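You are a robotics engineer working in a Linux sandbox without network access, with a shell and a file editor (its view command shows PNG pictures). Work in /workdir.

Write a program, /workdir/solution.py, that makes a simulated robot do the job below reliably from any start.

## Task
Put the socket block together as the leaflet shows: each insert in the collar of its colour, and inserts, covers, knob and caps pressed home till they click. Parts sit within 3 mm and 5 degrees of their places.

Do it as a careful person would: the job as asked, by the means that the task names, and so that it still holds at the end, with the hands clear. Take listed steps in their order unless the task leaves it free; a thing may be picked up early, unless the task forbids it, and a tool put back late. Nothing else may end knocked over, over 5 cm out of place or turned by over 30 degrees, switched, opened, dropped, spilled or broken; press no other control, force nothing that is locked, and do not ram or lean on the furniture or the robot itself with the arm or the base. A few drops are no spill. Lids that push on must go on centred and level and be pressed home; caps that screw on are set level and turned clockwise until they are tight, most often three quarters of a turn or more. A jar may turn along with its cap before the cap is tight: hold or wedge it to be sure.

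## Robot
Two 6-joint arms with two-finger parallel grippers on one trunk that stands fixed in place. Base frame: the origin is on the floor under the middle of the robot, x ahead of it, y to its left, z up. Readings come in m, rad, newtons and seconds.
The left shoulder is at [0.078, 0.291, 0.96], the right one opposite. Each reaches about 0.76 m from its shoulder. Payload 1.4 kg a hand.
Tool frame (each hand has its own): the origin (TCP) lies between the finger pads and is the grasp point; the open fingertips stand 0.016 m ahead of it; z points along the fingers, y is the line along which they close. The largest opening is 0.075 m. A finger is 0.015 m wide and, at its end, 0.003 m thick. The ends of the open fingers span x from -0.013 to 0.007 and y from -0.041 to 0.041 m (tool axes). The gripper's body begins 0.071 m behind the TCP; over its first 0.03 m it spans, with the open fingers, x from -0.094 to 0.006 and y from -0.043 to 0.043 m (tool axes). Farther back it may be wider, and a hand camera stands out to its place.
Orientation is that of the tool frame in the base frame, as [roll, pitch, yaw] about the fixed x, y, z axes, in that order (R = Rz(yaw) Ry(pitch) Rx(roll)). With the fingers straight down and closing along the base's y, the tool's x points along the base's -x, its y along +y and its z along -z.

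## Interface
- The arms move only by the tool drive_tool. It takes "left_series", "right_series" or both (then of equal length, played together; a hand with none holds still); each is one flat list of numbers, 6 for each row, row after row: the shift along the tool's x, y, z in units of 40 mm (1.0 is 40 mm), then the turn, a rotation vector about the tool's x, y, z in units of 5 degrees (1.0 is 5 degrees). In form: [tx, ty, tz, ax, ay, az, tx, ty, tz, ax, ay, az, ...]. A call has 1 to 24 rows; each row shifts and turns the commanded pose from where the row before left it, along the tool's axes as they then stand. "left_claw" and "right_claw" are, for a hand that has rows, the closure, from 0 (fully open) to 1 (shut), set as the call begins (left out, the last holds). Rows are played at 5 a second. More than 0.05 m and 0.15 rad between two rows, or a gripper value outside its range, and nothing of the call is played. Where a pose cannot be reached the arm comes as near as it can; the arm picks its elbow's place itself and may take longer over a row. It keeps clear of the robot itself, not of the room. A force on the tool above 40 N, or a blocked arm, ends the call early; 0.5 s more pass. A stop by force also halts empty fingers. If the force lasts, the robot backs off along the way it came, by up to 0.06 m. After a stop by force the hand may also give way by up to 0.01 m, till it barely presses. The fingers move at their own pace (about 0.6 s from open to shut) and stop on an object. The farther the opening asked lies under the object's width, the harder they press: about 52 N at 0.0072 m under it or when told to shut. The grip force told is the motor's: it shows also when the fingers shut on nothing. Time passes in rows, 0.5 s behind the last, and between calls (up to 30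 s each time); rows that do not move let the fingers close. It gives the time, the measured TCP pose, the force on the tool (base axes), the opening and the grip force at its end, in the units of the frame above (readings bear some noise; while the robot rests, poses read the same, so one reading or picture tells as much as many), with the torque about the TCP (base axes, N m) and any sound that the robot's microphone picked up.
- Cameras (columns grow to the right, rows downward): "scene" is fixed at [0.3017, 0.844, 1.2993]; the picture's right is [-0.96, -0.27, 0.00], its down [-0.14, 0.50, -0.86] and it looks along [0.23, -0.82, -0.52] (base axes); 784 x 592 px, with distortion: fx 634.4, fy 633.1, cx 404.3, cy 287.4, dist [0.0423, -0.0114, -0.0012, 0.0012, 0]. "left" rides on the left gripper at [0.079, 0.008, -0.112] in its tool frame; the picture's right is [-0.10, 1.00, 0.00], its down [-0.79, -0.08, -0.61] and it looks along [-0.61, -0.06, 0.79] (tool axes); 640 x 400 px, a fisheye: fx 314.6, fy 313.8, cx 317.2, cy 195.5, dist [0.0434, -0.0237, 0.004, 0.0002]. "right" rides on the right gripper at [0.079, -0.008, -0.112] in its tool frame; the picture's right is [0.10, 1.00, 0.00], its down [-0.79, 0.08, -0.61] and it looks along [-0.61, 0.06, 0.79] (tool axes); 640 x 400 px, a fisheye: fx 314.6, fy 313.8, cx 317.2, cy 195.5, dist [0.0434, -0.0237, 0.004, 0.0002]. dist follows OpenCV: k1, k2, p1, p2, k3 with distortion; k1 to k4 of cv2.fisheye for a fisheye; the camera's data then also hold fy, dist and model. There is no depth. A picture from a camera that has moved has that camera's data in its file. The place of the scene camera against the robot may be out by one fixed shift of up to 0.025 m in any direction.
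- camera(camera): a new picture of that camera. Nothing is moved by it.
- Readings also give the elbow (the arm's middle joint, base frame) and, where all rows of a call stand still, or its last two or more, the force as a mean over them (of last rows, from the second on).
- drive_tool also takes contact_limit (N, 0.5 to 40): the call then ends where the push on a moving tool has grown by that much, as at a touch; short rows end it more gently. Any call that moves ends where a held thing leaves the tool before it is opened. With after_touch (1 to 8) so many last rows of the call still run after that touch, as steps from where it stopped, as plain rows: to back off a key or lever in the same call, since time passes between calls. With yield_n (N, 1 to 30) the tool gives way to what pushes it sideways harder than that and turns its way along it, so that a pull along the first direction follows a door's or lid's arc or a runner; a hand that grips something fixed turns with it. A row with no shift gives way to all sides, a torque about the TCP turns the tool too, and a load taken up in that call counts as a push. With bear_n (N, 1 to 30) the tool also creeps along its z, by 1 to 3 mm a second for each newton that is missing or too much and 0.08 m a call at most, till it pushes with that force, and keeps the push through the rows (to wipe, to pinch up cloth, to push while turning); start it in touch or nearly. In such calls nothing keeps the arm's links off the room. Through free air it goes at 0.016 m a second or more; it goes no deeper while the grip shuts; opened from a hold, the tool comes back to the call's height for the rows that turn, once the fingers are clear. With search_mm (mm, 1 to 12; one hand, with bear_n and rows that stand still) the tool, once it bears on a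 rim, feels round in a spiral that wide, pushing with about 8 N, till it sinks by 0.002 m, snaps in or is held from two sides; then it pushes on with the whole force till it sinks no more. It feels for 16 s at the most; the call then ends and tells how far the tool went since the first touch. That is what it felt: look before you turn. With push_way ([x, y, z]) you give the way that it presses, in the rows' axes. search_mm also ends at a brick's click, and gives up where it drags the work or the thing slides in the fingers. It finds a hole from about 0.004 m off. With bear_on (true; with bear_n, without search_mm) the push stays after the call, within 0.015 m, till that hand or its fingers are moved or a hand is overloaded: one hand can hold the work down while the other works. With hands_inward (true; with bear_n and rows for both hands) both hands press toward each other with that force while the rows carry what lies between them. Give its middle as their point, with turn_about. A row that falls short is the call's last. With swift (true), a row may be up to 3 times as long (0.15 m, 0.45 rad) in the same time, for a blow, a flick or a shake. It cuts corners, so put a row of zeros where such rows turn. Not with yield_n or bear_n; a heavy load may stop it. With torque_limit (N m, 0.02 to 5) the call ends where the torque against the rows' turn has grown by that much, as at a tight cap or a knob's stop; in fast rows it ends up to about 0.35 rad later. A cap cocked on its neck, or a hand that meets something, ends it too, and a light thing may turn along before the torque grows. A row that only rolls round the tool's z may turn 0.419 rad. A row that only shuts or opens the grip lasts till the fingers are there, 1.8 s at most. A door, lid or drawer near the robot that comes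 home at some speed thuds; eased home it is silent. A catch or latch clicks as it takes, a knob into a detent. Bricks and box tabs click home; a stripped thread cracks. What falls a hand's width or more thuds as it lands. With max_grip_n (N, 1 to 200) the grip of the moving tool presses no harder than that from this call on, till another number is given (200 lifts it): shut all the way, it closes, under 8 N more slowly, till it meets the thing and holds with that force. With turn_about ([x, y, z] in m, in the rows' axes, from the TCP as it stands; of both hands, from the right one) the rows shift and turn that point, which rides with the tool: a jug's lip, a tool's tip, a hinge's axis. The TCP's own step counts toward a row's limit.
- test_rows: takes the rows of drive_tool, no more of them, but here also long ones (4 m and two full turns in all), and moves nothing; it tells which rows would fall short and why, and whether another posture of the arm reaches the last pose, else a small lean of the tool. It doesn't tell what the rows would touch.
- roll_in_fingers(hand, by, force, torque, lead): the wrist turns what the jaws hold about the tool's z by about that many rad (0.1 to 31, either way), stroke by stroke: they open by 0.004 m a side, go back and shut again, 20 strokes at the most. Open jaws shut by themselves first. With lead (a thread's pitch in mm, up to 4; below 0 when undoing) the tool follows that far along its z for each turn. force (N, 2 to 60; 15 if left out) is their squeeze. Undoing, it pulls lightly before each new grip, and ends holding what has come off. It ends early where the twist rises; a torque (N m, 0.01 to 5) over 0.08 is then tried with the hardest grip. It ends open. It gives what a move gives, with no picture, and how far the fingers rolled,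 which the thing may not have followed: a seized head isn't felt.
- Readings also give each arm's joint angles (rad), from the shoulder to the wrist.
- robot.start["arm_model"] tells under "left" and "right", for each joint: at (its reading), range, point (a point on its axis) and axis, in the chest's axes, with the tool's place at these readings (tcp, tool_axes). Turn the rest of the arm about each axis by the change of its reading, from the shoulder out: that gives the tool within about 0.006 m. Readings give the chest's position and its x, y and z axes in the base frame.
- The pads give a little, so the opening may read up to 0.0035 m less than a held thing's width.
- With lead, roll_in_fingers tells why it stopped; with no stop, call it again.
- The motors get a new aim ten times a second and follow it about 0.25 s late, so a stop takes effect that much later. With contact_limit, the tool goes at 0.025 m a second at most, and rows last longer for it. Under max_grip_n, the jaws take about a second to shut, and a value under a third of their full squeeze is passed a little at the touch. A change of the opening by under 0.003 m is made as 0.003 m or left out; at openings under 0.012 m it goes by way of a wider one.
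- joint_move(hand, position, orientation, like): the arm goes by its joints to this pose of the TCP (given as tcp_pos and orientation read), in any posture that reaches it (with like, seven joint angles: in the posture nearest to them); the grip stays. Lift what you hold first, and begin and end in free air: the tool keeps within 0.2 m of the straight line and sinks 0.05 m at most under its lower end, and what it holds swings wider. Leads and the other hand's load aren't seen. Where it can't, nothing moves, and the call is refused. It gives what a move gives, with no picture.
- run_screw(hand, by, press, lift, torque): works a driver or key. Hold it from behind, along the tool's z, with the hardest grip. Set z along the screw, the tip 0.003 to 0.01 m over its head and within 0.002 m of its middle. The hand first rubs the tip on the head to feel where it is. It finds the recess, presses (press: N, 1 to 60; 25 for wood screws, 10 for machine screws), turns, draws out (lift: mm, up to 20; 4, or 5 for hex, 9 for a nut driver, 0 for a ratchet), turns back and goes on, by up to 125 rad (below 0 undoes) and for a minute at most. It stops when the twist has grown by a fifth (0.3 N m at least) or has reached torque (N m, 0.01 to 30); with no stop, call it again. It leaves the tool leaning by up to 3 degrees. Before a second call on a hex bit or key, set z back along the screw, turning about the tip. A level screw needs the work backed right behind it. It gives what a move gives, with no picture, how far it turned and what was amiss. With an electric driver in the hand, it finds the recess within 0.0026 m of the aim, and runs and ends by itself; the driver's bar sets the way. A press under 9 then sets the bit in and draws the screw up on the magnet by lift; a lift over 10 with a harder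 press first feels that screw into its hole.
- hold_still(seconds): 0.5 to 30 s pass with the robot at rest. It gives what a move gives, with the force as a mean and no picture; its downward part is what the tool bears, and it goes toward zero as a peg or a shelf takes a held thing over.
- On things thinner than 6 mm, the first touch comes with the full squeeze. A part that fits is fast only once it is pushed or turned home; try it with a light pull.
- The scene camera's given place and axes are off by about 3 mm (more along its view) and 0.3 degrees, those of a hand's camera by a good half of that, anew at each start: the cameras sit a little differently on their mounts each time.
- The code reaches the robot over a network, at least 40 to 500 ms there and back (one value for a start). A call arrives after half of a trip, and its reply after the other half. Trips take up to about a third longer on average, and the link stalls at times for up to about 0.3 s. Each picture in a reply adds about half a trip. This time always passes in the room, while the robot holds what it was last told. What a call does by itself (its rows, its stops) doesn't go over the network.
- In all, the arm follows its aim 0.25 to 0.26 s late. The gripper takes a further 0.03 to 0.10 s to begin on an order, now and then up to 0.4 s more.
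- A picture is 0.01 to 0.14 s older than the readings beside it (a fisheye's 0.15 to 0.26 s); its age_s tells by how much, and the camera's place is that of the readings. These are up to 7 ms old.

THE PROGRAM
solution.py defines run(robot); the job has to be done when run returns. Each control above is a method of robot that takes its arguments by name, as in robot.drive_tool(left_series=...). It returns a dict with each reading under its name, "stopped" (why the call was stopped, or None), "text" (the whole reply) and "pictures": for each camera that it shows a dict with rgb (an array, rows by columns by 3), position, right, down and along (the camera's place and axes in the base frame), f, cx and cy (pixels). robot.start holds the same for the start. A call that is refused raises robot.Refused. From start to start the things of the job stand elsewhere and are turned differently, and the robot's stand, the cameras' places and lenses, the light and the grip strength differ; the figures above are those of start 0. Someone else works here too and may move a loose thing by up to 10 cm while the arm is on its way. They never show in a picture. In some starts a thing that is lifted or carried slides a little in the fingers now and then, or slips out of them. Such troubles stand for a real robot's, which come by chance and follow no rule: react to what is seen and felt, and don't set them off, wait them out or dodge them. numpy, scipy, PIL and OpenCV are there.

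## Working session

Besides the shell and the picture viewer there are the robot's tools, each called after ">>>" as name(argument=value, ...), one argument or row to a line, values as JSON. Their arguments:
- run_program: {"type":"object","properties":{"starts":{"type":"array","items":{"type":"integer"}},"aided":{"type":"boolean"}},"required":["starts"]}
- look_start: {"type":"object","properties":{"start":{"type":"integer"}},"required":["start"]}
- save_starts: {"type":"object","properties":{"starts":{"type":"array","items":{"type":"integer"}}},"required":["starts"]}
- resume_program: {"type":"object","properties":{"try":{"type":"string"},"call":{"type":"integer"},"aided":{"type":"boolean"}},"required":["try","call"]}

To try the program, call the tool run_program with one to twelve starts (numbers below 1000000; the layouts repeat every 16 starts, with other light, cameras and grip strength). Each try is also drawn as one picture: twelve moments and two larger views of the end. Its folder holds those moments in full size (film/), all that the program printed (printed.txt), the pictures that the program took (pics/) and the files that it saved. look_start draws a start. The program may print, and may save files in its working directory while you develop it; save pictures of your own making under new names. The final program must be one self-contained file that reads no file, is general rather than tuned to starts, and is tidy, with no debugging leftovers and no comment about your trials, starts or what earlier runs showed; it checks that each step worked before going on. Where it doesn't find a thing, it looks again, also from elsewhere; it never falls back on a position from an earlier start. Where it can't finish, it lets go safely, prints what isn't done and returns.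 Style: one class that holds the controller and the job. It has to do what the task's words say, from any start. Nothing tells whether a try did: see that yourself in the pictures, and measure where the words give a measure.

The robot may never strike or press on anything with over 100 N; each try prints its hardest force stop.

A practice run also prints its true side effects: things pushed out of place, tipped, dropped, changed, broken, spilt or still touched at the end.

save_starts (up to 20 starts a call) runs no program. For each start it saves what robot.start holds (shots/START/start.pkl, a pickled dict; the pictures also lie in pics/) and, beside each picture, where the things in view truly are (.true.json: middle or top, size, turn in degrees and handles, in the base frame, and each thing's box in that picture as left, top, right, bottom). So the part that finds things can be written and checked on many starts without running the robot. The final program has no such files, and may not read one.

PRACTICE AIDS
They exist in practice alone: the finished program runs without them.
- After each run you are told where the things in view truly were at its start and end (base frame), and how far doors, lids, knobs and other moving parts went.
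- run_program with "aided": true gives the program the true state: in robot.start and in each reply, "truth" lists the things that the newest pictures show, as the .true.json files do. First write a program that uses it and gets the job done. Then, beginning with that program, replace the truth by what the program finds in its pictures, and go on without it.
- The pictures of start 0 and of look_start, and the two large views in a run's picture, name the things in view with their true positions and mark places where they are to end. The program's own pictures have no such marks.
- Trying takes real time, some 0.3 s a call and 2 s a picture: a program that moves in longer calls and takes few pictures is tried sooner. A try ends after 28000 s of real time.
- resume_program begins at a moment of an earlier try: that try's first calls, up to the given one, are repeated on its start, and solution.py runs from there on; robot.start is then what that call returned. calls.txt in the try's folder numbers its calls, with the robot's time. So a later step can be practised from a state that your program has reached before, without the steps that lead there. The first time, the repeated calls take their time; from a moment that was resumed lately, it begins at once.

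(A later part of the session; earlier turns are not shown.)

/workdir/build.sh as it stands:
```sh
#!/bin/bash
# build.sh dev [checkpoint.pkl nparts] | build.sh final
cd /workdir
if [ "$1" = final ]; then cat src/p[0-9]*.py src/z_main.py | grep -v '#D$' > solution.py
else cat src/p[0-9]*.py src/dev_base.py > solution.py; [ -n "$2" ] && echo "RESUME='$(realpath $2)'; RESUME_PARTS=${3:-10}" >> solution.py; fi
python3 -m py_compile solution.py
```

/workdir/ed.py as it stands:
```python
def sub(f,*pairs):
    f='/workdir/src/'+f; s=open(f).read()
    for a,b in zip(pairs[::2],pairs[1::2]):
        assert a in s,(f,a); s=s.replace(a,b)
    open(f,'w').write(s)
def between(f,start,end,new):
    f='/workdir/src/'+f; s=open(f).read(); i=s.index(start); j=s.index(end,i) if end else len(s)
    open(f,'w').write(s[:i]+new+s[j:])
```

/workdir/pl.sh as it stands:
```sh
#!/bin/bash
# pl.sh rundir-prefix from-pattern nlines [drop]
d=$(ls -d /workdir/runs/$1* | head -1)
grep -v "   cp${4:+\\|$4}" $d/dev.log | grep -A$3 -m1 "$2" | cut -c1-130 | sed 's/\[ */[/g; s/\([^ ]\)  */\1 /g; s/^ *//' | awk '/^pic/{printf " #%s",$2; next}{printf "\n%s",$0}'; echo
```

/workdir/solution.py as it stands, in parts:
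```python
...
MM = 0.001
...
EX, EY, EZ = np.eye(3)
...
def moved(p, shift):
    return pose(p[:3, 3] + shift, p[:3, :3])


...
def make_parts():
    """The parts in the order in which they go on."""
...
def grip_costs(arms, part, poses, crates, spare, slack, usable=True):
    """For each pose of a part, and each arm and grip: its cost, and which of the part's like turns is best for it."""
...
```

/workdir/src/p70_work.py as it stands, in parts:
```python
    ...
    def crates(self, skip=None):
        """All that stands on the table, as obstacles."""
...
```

```bash
cd /workdir && sed -n 78,125p src/p70_work.py; grep -n "def pick" -r src/*.py; cat src/p65_see.py | sed -n 1,400p
```

```text
    def choose_goal(self, arm, part):
        """The seat, or else the place to lay it down, that is best for a part as it is held."""
        for staged in (False, True):
            seats, goals, onward = zip(*self.prospects(part, staged, arm.slack)[0])
            tools = (np.array(goals)[:, None] @ np.linalg.inv(arm.hold @ part.turns)).reshape(-1, 4, 4)
            costs = np.zeros((len(goals), len(part.turns))) + np.minimum(onward, 50)[:, None]
            seated = np.array([seat is not None for seat in seats])
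            for spare, which in ((part.joint.spare, seated), (WIDE, ~seated)):
                rows = np.repeat(which, len(part.turns))
                costs.ravel()[rows] += hand_costs(arm, tools[rows], self.crates(part), arm.width, spare, arm.slack + 2 * MM)
            costs[seated & (not arm.fitting)] = np.inf
            if costs.min() < 1.6:
                break
        k, turn = np.unravel_index(costs.argmin(), costs.shape)
        log('   goal', 'stage' if seats[k] is None else 'seat', round(costs.min(), 2), goals[k][:3, 3] * 1000)  #D
        if np.isinf(costs.min()):
            return None, part.places[-1]
        arm.hold = arm.hold @ part.turns[turn]
        return seats[k], goals[k]

    # ------------------------------------------------------------ taking and laying down

    def pick(self, part):
        """Takes hold of a part and lifts it; or, if it lies on the box with no room round it, nudges it first."""
        grip = self.choose_grip(part, ROOMY_GRIPS)
        if not grip and self.on_box(part) and not part.round and part.pose[2, 2] > 0.9 and self.failed["nudge"] < 3:
            return self.nudge(part)
        grip = grip or self.choose_grip(part, TIGHT_GRIPS)
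        if not grip:
            raise RuntimeError("no grip takes it to its place")
        arm, opening, up = grip.arm, min(grip.width + 1.12 * grip.spare, FULL_OPENING), way_up(part.pose @ grip.tool)
        arm.slack = grip.slack
        log('   arm', arm.name, 'width', grip.width, 'lean', round(np.degrees(np.arccos(min(1, -(part.pose @ grip.tool)[2, 2])))), 'fitting', grip.fitting)  #D
        self.travel(arm, moved(part.pose @ grip.tool, 0.04 * up), opening)
        try:
            self.close_in(arm, part, grip, up)
        except RuntimeError:
            self.failed["grip"] += 1
            arm.blocked.append(part.pose @ grip.tool)
            self.play(arm, [], opening=opening, rest=3)
            self.rise(arm, 0.03 * up)
            raise
        on_box, self.failed["grip"] = self.on_box(part), 0
        arm.part, arm.hold, arm.width = part, inv(grip.tool), grip.width
        part.places, part.pose = part.places if on_box and part.places else part.places + [part.pose], None
        arm.fitting = grip.fitting and not (on_box and part.round)
        self.rise(arm, 0.045 * EZ)
        arm.fitting &= self.see_held(self.look(arm))
src/p70_work.py:100:    def pick(self, part):

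    # ------------------------------------------------------------ looking

    def look(self, arm):
        picture = self.robot.camera(camera=arm.name)["pictures"][arm.name]
        return self.aim(make_view(picture, arm=arm, read=arm.read, opening=arm.opening))

    @staticmethod
    def aim(view):
        """Sets a view's camera and the hand in its way where the arm's readings put them."""
        view.tool = chain(view.arm.root, view.read + view.arm.offset)[0]
        return mount_view(view, view.tool @ view.arm.mount, placed(hand_screens(view.opening), view.tool))

    def allowance(self, check):
        """How much less a picture has to show for a check that has failed before: the light may be poor."""
        return 0.05 * min(self.failed[check], 4)

    def survey(self):
        """Pictures of the whole work area from both hands, each time from somewhat other places."""
        views, other = [], self.surveys % 3
        self.surveys += 1
        for arm in self.arms:
            for x, y, z, heading, lean in SURVEY:
                self.travel(arm, pose((x - 0.015 * other, y * arm.side, z), hand_turn((heading + 10 * other) * arm.side, lean)))
                views.append(self.look(arm))
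        return views

    def peek(self, spot, distance, seen_from, skip=None):
        """A slanting picture of a spot from about that far, from another side than those in `seen_from`."""
        arms = [arm for arm in self.arms if arm.part] or self.arms
        ways = list(itertools.product(range(-135, 136, 15), (-10, 10, 25, 40), (0, 0.03, 0.07, 0.2)))
        tools = np.array([pose(spot, hand_turn(heading, lean)) @ pose(-CAMERA_AT - (distance + more) * CLEAR_SIGHT)
                          for heading, lean, more in ways])
        sights, crates = unit(carry(tools, CAMERA_AT[None])[:, 0] - spot), self.crates(skip)
        room = clearance(spot + sights[:, None] * np.linspace(0.03, 0.14, 12)[:, None], crates, 0)
        costs = np.array([10 * more + 20 * (more > 0.1) + 0.02 * abs(lean - 24) for _, lean, more in ways])
        costs += 2 * np.clip(1 - room / 0.02, 0, 1.5) + sum(np.exp(8 * (sights @ sight - 1)) for sight in seen_from)
        lowered = pose(-0.012 * EZ) @ tools
        costs = np.array([costs + hand_costs(arm, lowered, crates, arm.opening) + 0.3 * arm.parked for arm in arms])
        if np.isinf(costs.min()):
            raise RuntimeError("no hand gets near enough to look")
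        a, k = np.unravel_index(costs.argmin(), costs.shape)
        seen_from.append(sights[k])
        self.travel(arms[a], tools[k])
        return self.look(arms[a])

    # ------------------------------------------------------------ finding the box and the board

    def find_box(self, views):
        """Finds the empty box by its red and blue collars. Gives each view that shows it well, with its pose there."""
        finds, sightings = [], []
        for view in views:
            if guesses := box_guesses(view):
                seen, score = best_fit(view, self.box, np.vstack([scatter(view, guess, 5, 1.5) for guess in guesses]))
                finds.append(((score - 0.4) * support([view], self.box.shape, seen)[1][0], view.arm, seen))
        finds = sorted((find for find in finds if find[0] > 0), key=lambda find: -find[0])
        for view in views if finds else []:
            self.box.pose = finds[0][2]
            if support([view], self.box.shape, self.box.pose)[1][0] > 100:
                own = [seen for _, arm, seen in finds if arm is view.arm and gap(seen, self.box.pose)[0] < 0.1]
                guesses = [scatter(view, self.box.pose, 30, 2.5)] + [scatter(view, seen, 8, 1.5) for seen in own[:4]]
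                seen, score = best_fit(view, self.box, np.vstack(guesses))
                if score > 0.5 and support([view], self.box.shape, seen)[1][0] > 150:
                    sightings.append((view, seen))
        return sightings

    def calibrate(self, sightings):
        """Corrects each arm's joint readings and footing so that all views agree on one box, standing on the board."""
        first = self.box.pose
        seen_from = [(view, inv(view.tool) @ seen) for view, seen in sightings]

        def adopt(x):
            for arm, (offset, footing) in zip(self.arms, x[6:].reshape(2, 2, 6)):
                arm.offset, arm.root = offset, arm.told_root @ pose(footing[:3], rot(footing[3:]))
            self.box.pose = pose(first[:3, 3] + x[:3], rot(x[3:6]) @ first[:3, :3])

        def misfits(x):
            adopt(x)
            box = self.box.pose
            out = [[(box[2, 3] - 0.02 * box[2, 1] - TABLE_TOP - BOARD_THICK) / MM, box[2, 0] / (0.3 * DEG)]]
            for view, seen in seen_from:
                seen = chain(view.arm.root, view.read + view.arm.offset)[0] @ seen
                off = np.r_[(seen - box)[:3, 3] / (1.5 * MM), rotvec(seen @ inv(box)) / (0.3 * DEG)]
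                out.append(off / (1 + np.mean(off ** 2)) ** 0.25)  # a view that is far out counts for less
            for arm in self.arms:
                reads = np.array([arm.read] + [view.read for view, _ in seen_from if view.arm is arm])
                out += [(chain(arm.root, reads + arm.offset)[0] - chain(arm.told_root, reads)[0])[:, :3, 3].mean(0) / (4 * MM),
                        arm.offset / JOINT_DOUBT, (rotvec(arm.root) - FOOTING_TILT) / FOOTING_DOUBT]
            return np.concatenate(out)

        adopt(least_squares(misfits, np.zeros(30)).x)
        self.upright = self.box.pose[:3, 2]
        self.note(self.reply)

    def find_board(self, views):
        screens = placed(self.box.shape.solids[:2], self.box.pose, 3 * MM)
        paints = overhead(views, FIELD + BOARD_THICK * EZ, screens)
        under_box = np.linalg.norm(FIELD - self.box.pose[:3, 3], axis=-1) < 0.15
        (cell, yaw), = likely_places(paints, BROWN, self.board.shape, 1, under_box)
        guess = pose(FIELD[cell]) @ spin(EZ, yaw)
        guess = guess @ spin(EZ, 180 * (guess[:3, 0] @ self.box.pose[:3, 0] < 0))
        guesses = [guess @ pose((x, y, 0)) for x in np.linspace(-0.045, 0.045, 7) for y in (-0.015, 0, 0.015)]
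        level = ties(np.array([30, 30, 0.01]) * MM, np.array([0.01, 0.01, 5]) * DEG)
        poses = fit(views, self.board.shape, guesses, (12, 8, 6, 6), level, screens)
        self.board.pose = poses[support(views, self.board.shape, poses, screens, 2)[0].argmax()]

    def get_bearings(self):
        views = []
        for _ in range(3):
            views += self.survey()
            sightings = self.find_box(views)
            log('sightings', [view.arm.name[0] for view, _ in sightings])  #D
            if all(sum(view.arm is arm for view, _ in sightings) >= 2 for arm in self.arms):
                break
        if not sightings:
            raise RuntimeError("the box is not to be seen")
        self.calibrate(sightings)
        views = [self.aim(view) for view in views]
        self.find_board(views)
        self.find_parts(views, self.parts)

    def over_box(self, part, p):
        """How much higher than the top of the box the middle of a part is at this pose."""
        return centre(part, inv(self.box.pose) @ p)[2] - BOX_TOP * MM

    def on_box(self, part):
        return part.pose is not None and self.over_box(part, part.pose) > -0.014

    def box_hiders(self, arm):
        """The solids of the part in this hand, and of those that lie loose on the box."""
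        hiders = [(part, part.pose) for part in self.parts if self.on_box(part)]
        hiders += [(arm.part, arm.tool @ arm.hold)] if arm.part else []
        return [planes for part, p in hiders for planes in placed(part.shape.solids, p, MM)]

    def see_box(self, view):
        """Takes the box's pose from a close picture. If it has gone from its place, looks for it from farther off.

        The box is taken to lean as it did before, unless the picture clearly shows that it has rocked.
        """
        screens, tie = self.box_hiders(view.arm), ties(8 * MM, np.array([0.3, 0.3, 1.5]) * DEG)
        anchor = pose(self.box.pose[:3, 3], swing(self.box.pose[:3, 2], self.upright) @ self.box.pose[:3, :3])
        seen, score = best_fit(view, self.box, scatter(view, anchor, 8, 1.2), tie, screens, anchor=anchor)
        log('   see box', round(score, 2), (seen - self.box.pose)[:3, 3] * 1000, np.degrees(rotvec(seen @ inv(anchor))))  #D
        if score < 0.62:
            rocked = np.vstack([scatter(view, anchor @ spin(EX, turn), 14, 2.5) for turn in (-5, 0, 5)])
            fits = [(seen, score), best_fit(view, self.box, scatter(view, anchor, 25, 3), tie, screens, anchor=anchor),
                    best_fit(view, self.box, rocked, ties(8 * MM, 3 * DEG), screens)]
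            merits = merit(view, self.box.shape, [p for p, _ in fits], screens)
            seen, score = fits[np.argmax(merits * [1, 1, 0.85 * (fits[2][1] > 0.53)] - [0, 0, 5])]
            log('      wide', merits, round(score, 2), (seen - self.box.pose)[:3, 3] * 1000, np.degrees(rotvec(seen @ inv(anchor))))  #D
        show(self, view, (self.box.shape, seen, screens))  #D
        if score > 0.47 - self.allowance("box"):
            steady = seen[:3, 2] @ self.upright > np.cos(1.5 * DEG)
            self.box.pose, self.upright = seen, unit(4 * steady * self.upright + seen[:3, 2])
            return
        shifts, seen_from = np.linspace(-0.11, 0.11, 11), []
        level = pose(anchor[:3, 3], swing(anchor[:3, 2], EZ) @ anchor[:3, :3])
        guesses = [moved(level, (x, y, 0)) @ spin(EZ, yaw) for x in shifts for y in shifts for yaw in (-15, 0, 15)]
        for _ in range(3):
            view = self.peek(centre(self.box, self.box.pose), 0.3, seen_from)
            seen, score = best_fit(view, self.box, guesses, screens=self.box_hiders(view.arm))
            log('   refind box', round(score, 2), (seen - self.box.pose)[:3, 3] * 1000)  #D
            if score > 0.5 - self.allowance("lost box") / 2:
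                self.failed["box"] += gap(seen, self.box.pose)[0] < 8 * MM
                self.box.pose, self.upright = seen, seen[:3, 2]
                break
        else:
            self.failed["lost box"] += 1
        raise RuntimeError("the box was not where it had been")

    # ------------------------------------------------------------ finding the parts

    def under(self, points, box=False):
        """The places right under the points on the table, the board or, if asked, the box."""
        on_board, on_box = ((np.abs(carry(inv(thing.pose), points)) < thing.shape.half - 3 * MM)[..., :2].all(-1)
                            for thing in (self.board, self.box))
        heights = TABLE_TOP + np.maximum(BOARD_THICK * on_board, (BOARD_THICK + COLLAR_TOP * MM) * on_box * box)
        return points * [1, 1, 0] + heights.reshape(*points.shape[:-1], 1) * EZ

    def grounded(self, part, seen, eye):
        """A seen pose, set level if it nearly is, and moved along the line of sight till the part rests on something.

        A round part is taken to be turned so that one of its grips closes level.
        """
        middle = centre(part, seen)
        up = max((seen[:3, :3] @ rest[2, :3] for rest in part.rests), key=lambda way: way[2])
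        if up[2] > np.cos((7 if part.round else 5) * DEG):
            seen = pose(middle, swing(up, EZ)) @ moved(seen, -middle)
        if part.round and abs(seen[2, 2]) < 0.999:
            seen = seen @ spin(EZ, np.arctan2(-seen[2, 0], seen[2, 1]) / DEG)
        points, sight = carry(seen, part.shape.points), middle - eye
        height = (points - self.under(points))[:, 2].min()
        return moved(seen, -sight / sight[2] * height * (height < 5 * MM))

    def screens(self, skip=None):
        """Solids round the box and the parts whose places are known."""
        out = placed(self.box.shape.solids[:2], self.box.pose, MM)
        for part in self.parts:
            if part.done and part.round:
                out += placed(part.shape.solids, self.box.pose @ part.seat, MM)
            elif part.pose is not None and part is not skip:
                out += placed([part.shape.bounds], part.pose, MM)
        return out

    def taken(self, part, p, loose=True):
        """Whether a fitted part of its size, or if asked any loose one, is where this part would be at that pose."""
        places = [centre(other, self.box.pose @ other.seat) for other in self.parts if other.done and other.size == part.size]
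        places += [centre(other, other.pose) for other in self.parts if loose and other.pose is not None]
        return any(np.linalg.norm(centre(part, p) - place) < 0.016 for place in places)

    def share_out(self, parts, finds):
        """Gives the parts the best of the finds, no two in one place."""
        for part in parts:
            part.pose, part.score = None, 0
        for name, found in sorted(finds, key=lambda find: -find[1].gain * abs(find[1].score)):
            part = next((part for part in parts if part.name == name and part.pose is None), None)
            if part and found.score > 0.24 and not self.taken(part, found.pose):
                part.pose, part.score = self.grounded(part, found.pose, found.eye), found.score

    def find_parts(self, views, wanted, on_box=False):
        """Finds what it can of the wanted parts by their paint, the large ones first, so that they can be left out of
        the search; then the rest by their edges. Places near the board come first."""
        floor, finds = self.under(FIELD, on_box), []
        astray = np.maximum(outside(floor, crate(self.board.pose, self.board.shape.middle, self.board.shape.half)), 0)
        self.share_out(wanted, finds)
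        for by_paint, size in itertools.product((True, False), sorted({part.size for part in wanted}, reverse=True)):
            alike = [part for part in wanted if part.size == size and part.score < SURE]
            self.share_out(alike, [])
            screens, places = self.screens(), {}
            if alike:
                paints = overhead(views, floor + alike[0].shape.middle, screens)
            for part in alike:
                chance = ~ray_hits(screens, floor, 100 * EZ)[0] / (1 + (astray / 0.17) ** 4)
                for dud in part.duds:
                    chance *= np.linalg.norm((floor - dud)[..., :2], axis=-1) > 0.03
                paint = part.shape.paint[0] if by_paint else PLAIN
                places[part.name] = part, likely_places(paints, paint, part.shape, 8, chance)
            for rank in range(8):
                if all(part.score > SURE for part in alike):
                    break
                finds += [(name, recognise(views, part, lies(part, floor[cell], yaw), screens))
                          for name, (part, ranked) in places.items() for cell, yaw in ranked[rank:rank + 1]]
                self.share_out(alike, finds)
        log('found', [(part.name, round(float(part.score), 2)) for part in wanted])  #D

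    def sits_in(self, view, part, seat, enough):
        """Whether the picture shows the part well into this seat."""
        self.see_box(view)
        home = self.box.pose @ seat
        guesses = [home @ pose(height * EZ) for height in np.arange(0, part.joint.entry + 2 * MM, 2 * MM)]
        tie = ties(np.array([0.1, 0.1, 10]) * MM, np.array([0.3, 0.3, 0.1]) * DEG)
        seen, score = best_fit(view, part, guesses, tie, self.box_screens(), (4, 3, 2), home)
        log('   sits', round(score, 2), (inv(home) @ seen)[:3, 3] * 1000); show(self, view, (part.shape, seen, ()))  #D
        paint = paint_match(view, part.shape, seen[None], self.box_screens())[0]
        margin = min(score - enough, (paint - (0.3 if part.joint.clicks else 0.62)) / 1.5)
        return margin > -self.allowance("seat") and self.seat_of(part, seen) is not None

    def inspect(self, part, seen_from, enough):
        """Looks from close by at where a part is thought to be, and takes over how it lies. Tells whether it is there.

        A dim picture will do if it bears out what was thought. A place that shows nothing is left out of the next search.
        """
        middle = centre(part, part.pose)
        view = self.peek(middle, 0.19, seen_from, part)
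        for seat in self.free_seats(part):
            if np.linalg.norm(centre(part, self.box.pose @ seat) - middle) < 0.06 and self.sits_in(view, part, seat, 0.42):
                part.seat, part.pose = seat, self.box.pose @ seat
                return True
        foot = np.r_[middle[:2], carry(part.pose, part.shape.points)[:, 2].min()]
        guesses = lies(part, foot, np.arctan2(part.pose[1, 0], part.pose[0, 0]) / DEG)
        found = recognise([view], part, np.vstack([[part.pose], guesses]), self.screens(part))
        seen = min(found.pose @ part.looks, key=lambda p: gap(p, part.pose)[1])
        shift, turn = np.linalg.norm(centre(part, seen) - middle), gap(seen, part.pose)[1]
        agrees = shift < 8 * MM and turn < (20 if part.round else 10) * DEG
        show(self, view, (part.shape, found.pose, ())); log('   inspect', round(found.score, 2), (centre(part, found.pose) - middle) * 1000, 'tilt', round(np.degrees(np.arccos(found.pose[2, 2]))), agrees); verify(self, part, found.pose)  #D
        if found.score < (0.22 if agrees and not self.failed["grip"] else enough) or self.taken(part, seen, loose=False):
            part.duds = part.duds[-2:] + [middle] * int(found.score < 0.15)
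            return False
        part.pose, part.score, part.duds = self.grounded(part, seen, view.eye), found.score, []
        return True

    def puzzle_out(self, part, near, seen_from, enough):
        """Looks from three sides for a part that lies anyhow on the box near this pose, such as cocked in a collar."""
        views = [self.peek(centre(part, near), 0.21, seen_from, part) for _ in range(3)]
        for shift in (12, 7, 4):
            guesses = [jostled(part.shape, near[None], count + shift, shift * MM, turn)
                       for count, turn in ((100, 15), (300, 180))]
            found = recognise(views, part, np.vstack(guesses), self.screens(part))
            near = found.pose
        show(self, views[-1], (part.shape, near, ())); log('   puzzle', round(found.score, 2), 'height', self.over_box(part, near)); verify(self, part, near)  #D
        if found.score < enough or self.over_box(part, near) < 0 or self.taken(part, near, loose=False):
            return False
        part.pose, part.score, part.seat = near, found.score, self.seat_of(part, near)
        return True

    def locate(self, part):
        """Makes sure of how a part lies. If it has gone, looks round its last place, and then everywhere."""
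        seen_from, fallen = [], part.pose if self.on_box(part) else None
        for turn, enough in enumerate((0.42, 0.36, 0.33, 0.3, 0.27, 0.27, 0.24, 0.24, 0.24)):
            last = part.pose
            if last is not None and self.inspect(part, seen_from, enough):
                return
            if fallen is not None and turn % 2 == 0 and self.puzzle_out(part, fallen, seen_from, 0.26 if turn else 0.32):
                return
            if last is not None and turn % 3 == 0:
                views, wanted = [self.peek(centre(part, last), 0.3, seen_from, part) for _ in range(2)], [part]
            else:
                views, wanted = self.survey(), [other for other in self.parts if not other.done]
            self.find_parts(views, wanted)
            if part.pose is None:
                self.find_parts(views, [part], on_box=True)
            if part.pose is None:
                part.pose = last
        raise LookupError("it is nowhere to be seen")

    def see_part(self, view, part, spread):
        """Takes a part's pose from a close picture, unless the box hides it. Tells whether it is about where it was."""
        tie, screens = ties(12 * MM, np.array([1.5, 1.5, 5]) * DEG), self.box_screens()
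        in_view, in_all = (len(showing_edges(view, part.shape, part.pose[None], hiders)[0]) for hiders in (screens, ()))
        if in_view < 0.25 * in_all:
            log('   hidden', in_view, in_all)  #D
            return True
        for count, more, enough in ((12, 0, 0.6), (40, 2, 0.45 - self.allowance("part"))):
            guesses = scatter(view, part.pose, count, spread + more)
            seen, score = best_fit(view, part, guesses, tie, screens, anchor=part.pose)
            shift, turn = np.linalg.norm(centre(part, seen) - centre(part, part.pose)), gap(seen, part.pose)[1]
            log('   see part', round(score, 2), (centre(part, seen) - centre(part, part.pose)) * 1000, round(np.degrees(turn), 1))  #D
            if score > enough and shift < 0.016 and turn < 18 * DEG:
                part.pose = seen
                show(self, view, (part.shape, seen, ())); verify(self, part, seen)  #D
                return True
        show(self, view, (part.shape, seen, ()))  #D
        self.failed["part"] += 1
        return False

    def see_held(self, view, screens=()):
        """Finds how the part sits in the fingers, which fix it along their closing line only. Tells whether it shows.

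        What the picture shows badly stays as it was: so does the distance of the round parts, which are too small.
        That the part has slid far is believed only if the picture leaves no doubt of it.
        """
        arm, part = view.arm, view.arm.part
        axes, held = np.kron(np.eye(2), arm.tool[:3, :3]), arm.tool @ arm.hold
        tight, loose = (axes @ ties(np.array([shift, 0.15, shift]) * MM, np.array([0.25, turn, 0.25]) * DEG) @ axes.T
                        for shift, turn in ((0.7, 0.7), (3, 1.5)))
        sight = np.r_[unit(centre(part, held) - view.eye), 0, 0, 0]
        ranged = part.round * np.outer(sight, sight) / (0.1 * MM) ** 2
        across = np.cross(sight[:3], arm.tool[:3, 1]) * MM
        guesses = [moved(held, k * across) for k in (0, -2, 2)]
        seen, score = best_fit(view, part, guesses, tight + ranged, screens, (6, 4, 4, 3), held)
        if score < 0.45 and not screens:
            guesses = [moved(held, k * across + more * MM * sight[:3])
                       for k in range(-12, 13, 3) for more in ((0,) if part.round else (-6, 0, 6))]
            other, better = best_fit(view, part, guesses, loose + ranged, reaches=(8, 6, 4, 3), anchor=held)
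            log('   wide held', round(score, 2), round(better, 2))  #D
            seen, score = (other, better) if better > max(score + 0.22, 0.55) else (seen, score)
        log('   see held', round(score, 2), (centre(part, seen) - centre(part, held)) @ arm.tool[:3, :3] * 1000, np.degrees(rotvec(inv(arm.tool) @ seen @ inv(arm.hold))))  #D
        arm.hold = inv(arm.tool) @ seen
        show(self, view, (part.shape, seen, screens)); verify(self, part, seen)  #D
        shows = score > 0.3 - self.allowance("held") / 2
        self.failed["held"] += not shows
        return shows

    def gauge(self, view, rim):
        """Corrects the distance of a held part from the camera, now that it is known to rest on this rim."""
        arm, up = view.arm, rim[:3, 2]
        held = arm.tool @ arm.hold
        height, sight = -(inv(held) @ rim)[2, 3], unit(centre(arm.part, held) - view.eye)
        if abs(height) < 4.5 * MM:
            arm.hold = inv(arm.tool) @ moved(held, 0.8 * sight * height / max(-sight @ up, 0.4))
        log('   gauge', round(height * 1000, 1), sight)  #D
```

```bash
cd /workdir && python3 -c "
import solution as S
for p in S.make_parts(): print(p.name, p.shape.half*1000, p.shape.middle*1000)
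"; sed -n 56,77p src/p70_work.py
```

```text
socket insert [23.0 20.0 21.5] [ 0.0  0.0 21.5]
switch insert [23.0 20.0 21.5] [ 0.0  0.0 21.5]
timer insert [23.0 20.0 21.5] [ 0.0  0.0 21.5]
frame [111.0  40.0   2.9] [0.0 0.0 3.5]
socket cover [28.0 28.0 10.2] [ 0.0  0.0 10.2]
switch cover [28.0 28.0  8.0] [0.0 0.0 8.0]
timer cover [28.0 28.0 12.0] [ 0.0  0.0 12.0]
knob [13.7 13.7  8.2] [0.0 0.0 8.2]
cap [12.0 12.0 11.0] [ 0.0  0.0 11.0]
cap [12.0 12.0 11.0] [ 0.0  0.0 11.0]
                ahead = np.minimum(direct, (put + onward[:, None]).min(0))
        return list(zip(seats + [None] * len(stages), goals + stages, np.r_[np.zeros(len(seats)), onward])), ahead

    def choose_grip(self, part, attempts):
        """The arm and grip that begin the best way to a seat, be it straight there or by laying the part down between.

        Takes the first of the attempts that has one. Each tells whether the part may be laid down, how much wider the
        fingers open, by how much the room may fall short, and how much higher than usual they take hold. A part that
        has been laid down time and again is allowed less room still, lest it be moved to and fro for ever.
        """
        for staged, spare, slack, higher in attempts:
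            aim, slack = moved(part.pose, higher * EZ), slack + 2 * MM * np.clip(self.failed["direct way"] - 2, 0, 3)
            take, turns = grip_costs(self.arms, part, [aim], self.crates(part), spare, slack)
            costs = take[0] + self.prospects(part, staged, slack)[1]
            way = costs.argmin()
            if costs[way] < (99 if staged else 1.8):
                log('plan', part.name, round(take.min(), 2), round(take[0, way], 2), round(costs[way], 2), spare, slack, higher)  #D
                a, g = divmod(way, len(part.grips.tool))
                return Record(arm=self.arms[a], tool=inv(part.pose) @ aim @ part.turns[turns[0, way]] @ part.grips.tool[g],
                              width=part.grips.width[g], fitting=part.grips.fitting[g] and not higher, spare=spare, slack=slack)
        return None
```

```bash
cd /workdir && cat > /tmp/e.py <<'EOF'
from ed import *
sub('p70_work.py', """            aim, slack = moved(part.pose, higher * EZ), slack + 2 * MM * np.clip(self.failed["direct way"] - 2, 0, 3)
            take, turns = grip_costs(self.arms, part, [aim], self.crates(part), spare, slack)
""", """            slack += 2 * MM * np.clip(self.failed["direct way"] - 2, 0, 3)
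            higher *= higher < part.shape.half[2] + MM / 2
            aim = moved(part.pose, higher * EZ)
            take, turns = grip_costs(self.arms, part, [aim], self.crates(part), spare, slack)
""",
"""        fingers open, by how much the room may fall short, and how much higher than usual they take hold. A part that
        has been laid down time and again is allowed less room still, lest it be moved to and fro for ever.
""", """        fingers open, by how much the room may fall short, and how much higher than usual they take hold if the part is
        tall enough. One that has been laid down time and again gets less room still, lest it be moved to and fro for ever.
""")
EOF
PYTHONPATH=. python3 /tmp/e.py && ./build.sh final && python3 lint.py; awk 'length>128' solution.py; wc solution.py; ./pl.sh 060_start243 "PART knob" 5 'land\|truth' >/dev/null; ./pl.sh 060_start243 "PART timer cover" 110 'land\|truth\|sunk\| at ' | cut -c1-150
```

```text
unused globals {'run'}
unused methods ['__init__']
unused fields set()
 1815 12920 99627 solution.py

PART timer cover 407 #410
inspect -0.02 [-2.1 -7.5 -1.2] tilt 174 False
found [('timer cover', 0.59)] #416
inspect -0.05 [-2.2 -16.1 -4.5] tilt 74 False
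found [('timer cover', 0.0), ('knob', 0.81), ('cap', 0.5), ('cap', 0.47)]
found [('timer cover', 0.3)] #444
inspect 0.35 [11.6 -6.1 0.4] tilt 179 False
found [('timer cover', 0.0), ('knob', 0.83), ('cap', 0.45), ('cap', 0.44)]
found [('timer cover', 0.38)] #472
inspect 0.28 [9.1 1.0 9.2] tilt 1 False
found [('timer cover', 0.36)] #480
inspect 0.65 [-2.2 11.1 3.0] tilt 1 False
plan timer cover 0.22 0.22 2.97 0.016 0.0 0
arm right width 0.056 lean 35 fitting True
see part 0.82 [-2.4 3.1 2.4] 0.8 #482
see part 0.79 [0.8 -0.1 0.3] 0.3 #484
closed 54.9 56.0
see held 0.73 [0.6 0.2 0.5] [-0.0 -0.1 0.2] #490
goal stage 2.73 [423.7 37.9 752.0]
see held 0.67 [-0.2 0.0 0.1] [0.1 0.4 0.1] #492 #499
inspect 0.76 [1.2 -0.9 -1.1] tilt 1 True
plan timer cover 0.1 0.48 1.54 0.016 0.0 0
arm right width 0.056 lean 50 fitting True
see part 0.79 [1.5 -0.3 0.7] 0.5 #501
see part 0.71 [1.4 -0.8 0.4] 0.7 #503
closed 55.1 56.0
see held 0.62 [-0.3 0.0 -0.9] [-0.1 -0.2 0.1] #507
goal seat 1.16 [661.8 -103.6 808.0]
see held 0.55 [0.1 -0.0 -0.2] [-0.1 0.1 0.0] #509
see box 0.4 [-5.6 7.8 2.6] [-0.2 -0.5 0.6]
wide [87.5 126.6 349.7] 0.7 [-2.1 8.5 1.8] [0.3 -5.2 0.1] #509
see held 0.56 [0.3 -0.1 -0.3] [-0.1 0.0 0.0] #511
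see box 0.69 [0.8 -2.9 -0.0] [0.2 0.1 -0.2] #511
see box 0.71 [-2.7 2.0 -1.1] [0.0 0.3 0.2] #520
see held 0.65 [0.1 -0.0 -0.1] [-0.0 -0.1 0.0] #520
seat off [0.5 2.1 0.9] [0.3 -0.1 0.2]
press right 19 0.45
see box 0.7 [2.2 -0.7 1.8] [0.0 0.0 -0.3] #525
sits 0.6 [0.1 -0.1 1.3] #525
seat off [0.1 -0.1 1.3] [-0.6 -0.0 0.0]
tip [-1.3 -0.3 -4.9] 5
tip 14 [-0.3 0.3 -4.6] 5
tip 20 [1.4 4.3 -5.1] 5
call 532 ['heard: snap']
tip 24 [0.5 3.2 -6.7] 6
PART knob 534 #536
inspect 0.81 [0.4 -0.1 0.9] tilt 4 True
plan knob 0.06 0.28 0.84 0.016 0.0 0
arm right width 0.027 lean 45 fitting True
see part 0.84 [-1.4 -1.4 2.7] 2.2 #538
see part 0.83 [0.1 -1.0 -0.1] 1.7 #540
closed 26.6 27.0
see held 0.82 [-0.5 -0.1 -0.3] [-0.0 -0.4 -0.0] #544
goal seat 0.61 [654.9 -97.2 826.3]
see held 0.81 [0.1 0.0 0.1] [-0.0 -0.2 0.0] #546
see box 0.4 [6.5 2.8 -0.4] [0.7 0.7 0.3]
wide [96.7 77.2 383.5] 0.71 [-0.5 1.0 -0.7] [-0.3 5.6 0.3] #546
TROUBLE it has shifted in the fingers 546
goal stage 2.74 [407.8 5.5 752.0]
see held 0.85 [-0.0 0.0 -0.0] [0.0 -0.2 -0.0] #548 #555
inspect 0.8 [1.8 1.5 -2.8] tilt 4 True
plan knob 0.07 0.51 1.42 0.016 0.0 0
arm right width 0.027 lean 50 fitting True
see part 0.83 [-1.0 -1.2 1.9] 1.6 #557
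see part 0.78 [0.4 -0.9 -0.1] 1.2 #559
closed 26.5 27.0
see held 0.81 [0.2 0.0 0.1] [-0.0 -0.9 0.0] #564
goal seat 1.15 [661.7 -95.8 824.1]
see held 0.75 [0.1 0.1 0.0] [0.0 0.1 -0.0] #566
see box 0.73 [2.7 -0.8 1.7] [0.1 -0.1 -0.1] #566
see held 0.81 [0.0 0.1 0.0] [-0.0 0.0 0.0] #568
see box 0.69 [-1.0 -0.2 -1.4] [0.0 0.0 -0.1] #568
see box 0.61 [-1.7 -0.3 -1.1] [0.1 -0.0 -0.2]
wide [329.9 329.6 331.5] 0.61 [-1.7 -0.3 -1.1] [0.1 -0.0 -0.2] #573
```

```bash
cd /workdir && cat > /tmp/e.py <<'EOF'
from ed import *
sub('p70_work.py', "            higher *= higher < part.shape.half[2] + MM / 2\n", "            higher = higher if higher < 1.1 * part.shape.half[2] else 0\n")
EOF
PYTHONPATH=. python3 /tmp/e.py && ./build.sh final && python3 lint.py; awk 'length>128' solution.py; grep -n "log(\|show(\|verify(\|checkpoint\|truth\|open(" solution.py; cp solution.py /tmp/final_061.py; rm -rf /tmp/src_061; cp -r src /tmp/src_061
```

```text
unused globals {'run'}
unused methods ['__init__']
unused fields set()
460:    r, g, b = np.moveaxis(np.log(colours + 4), -1, 0)
461:    light, tint = np.log((colours.mean(-1) + 4) / view.level), np.abs(r - b - 0.1)
```

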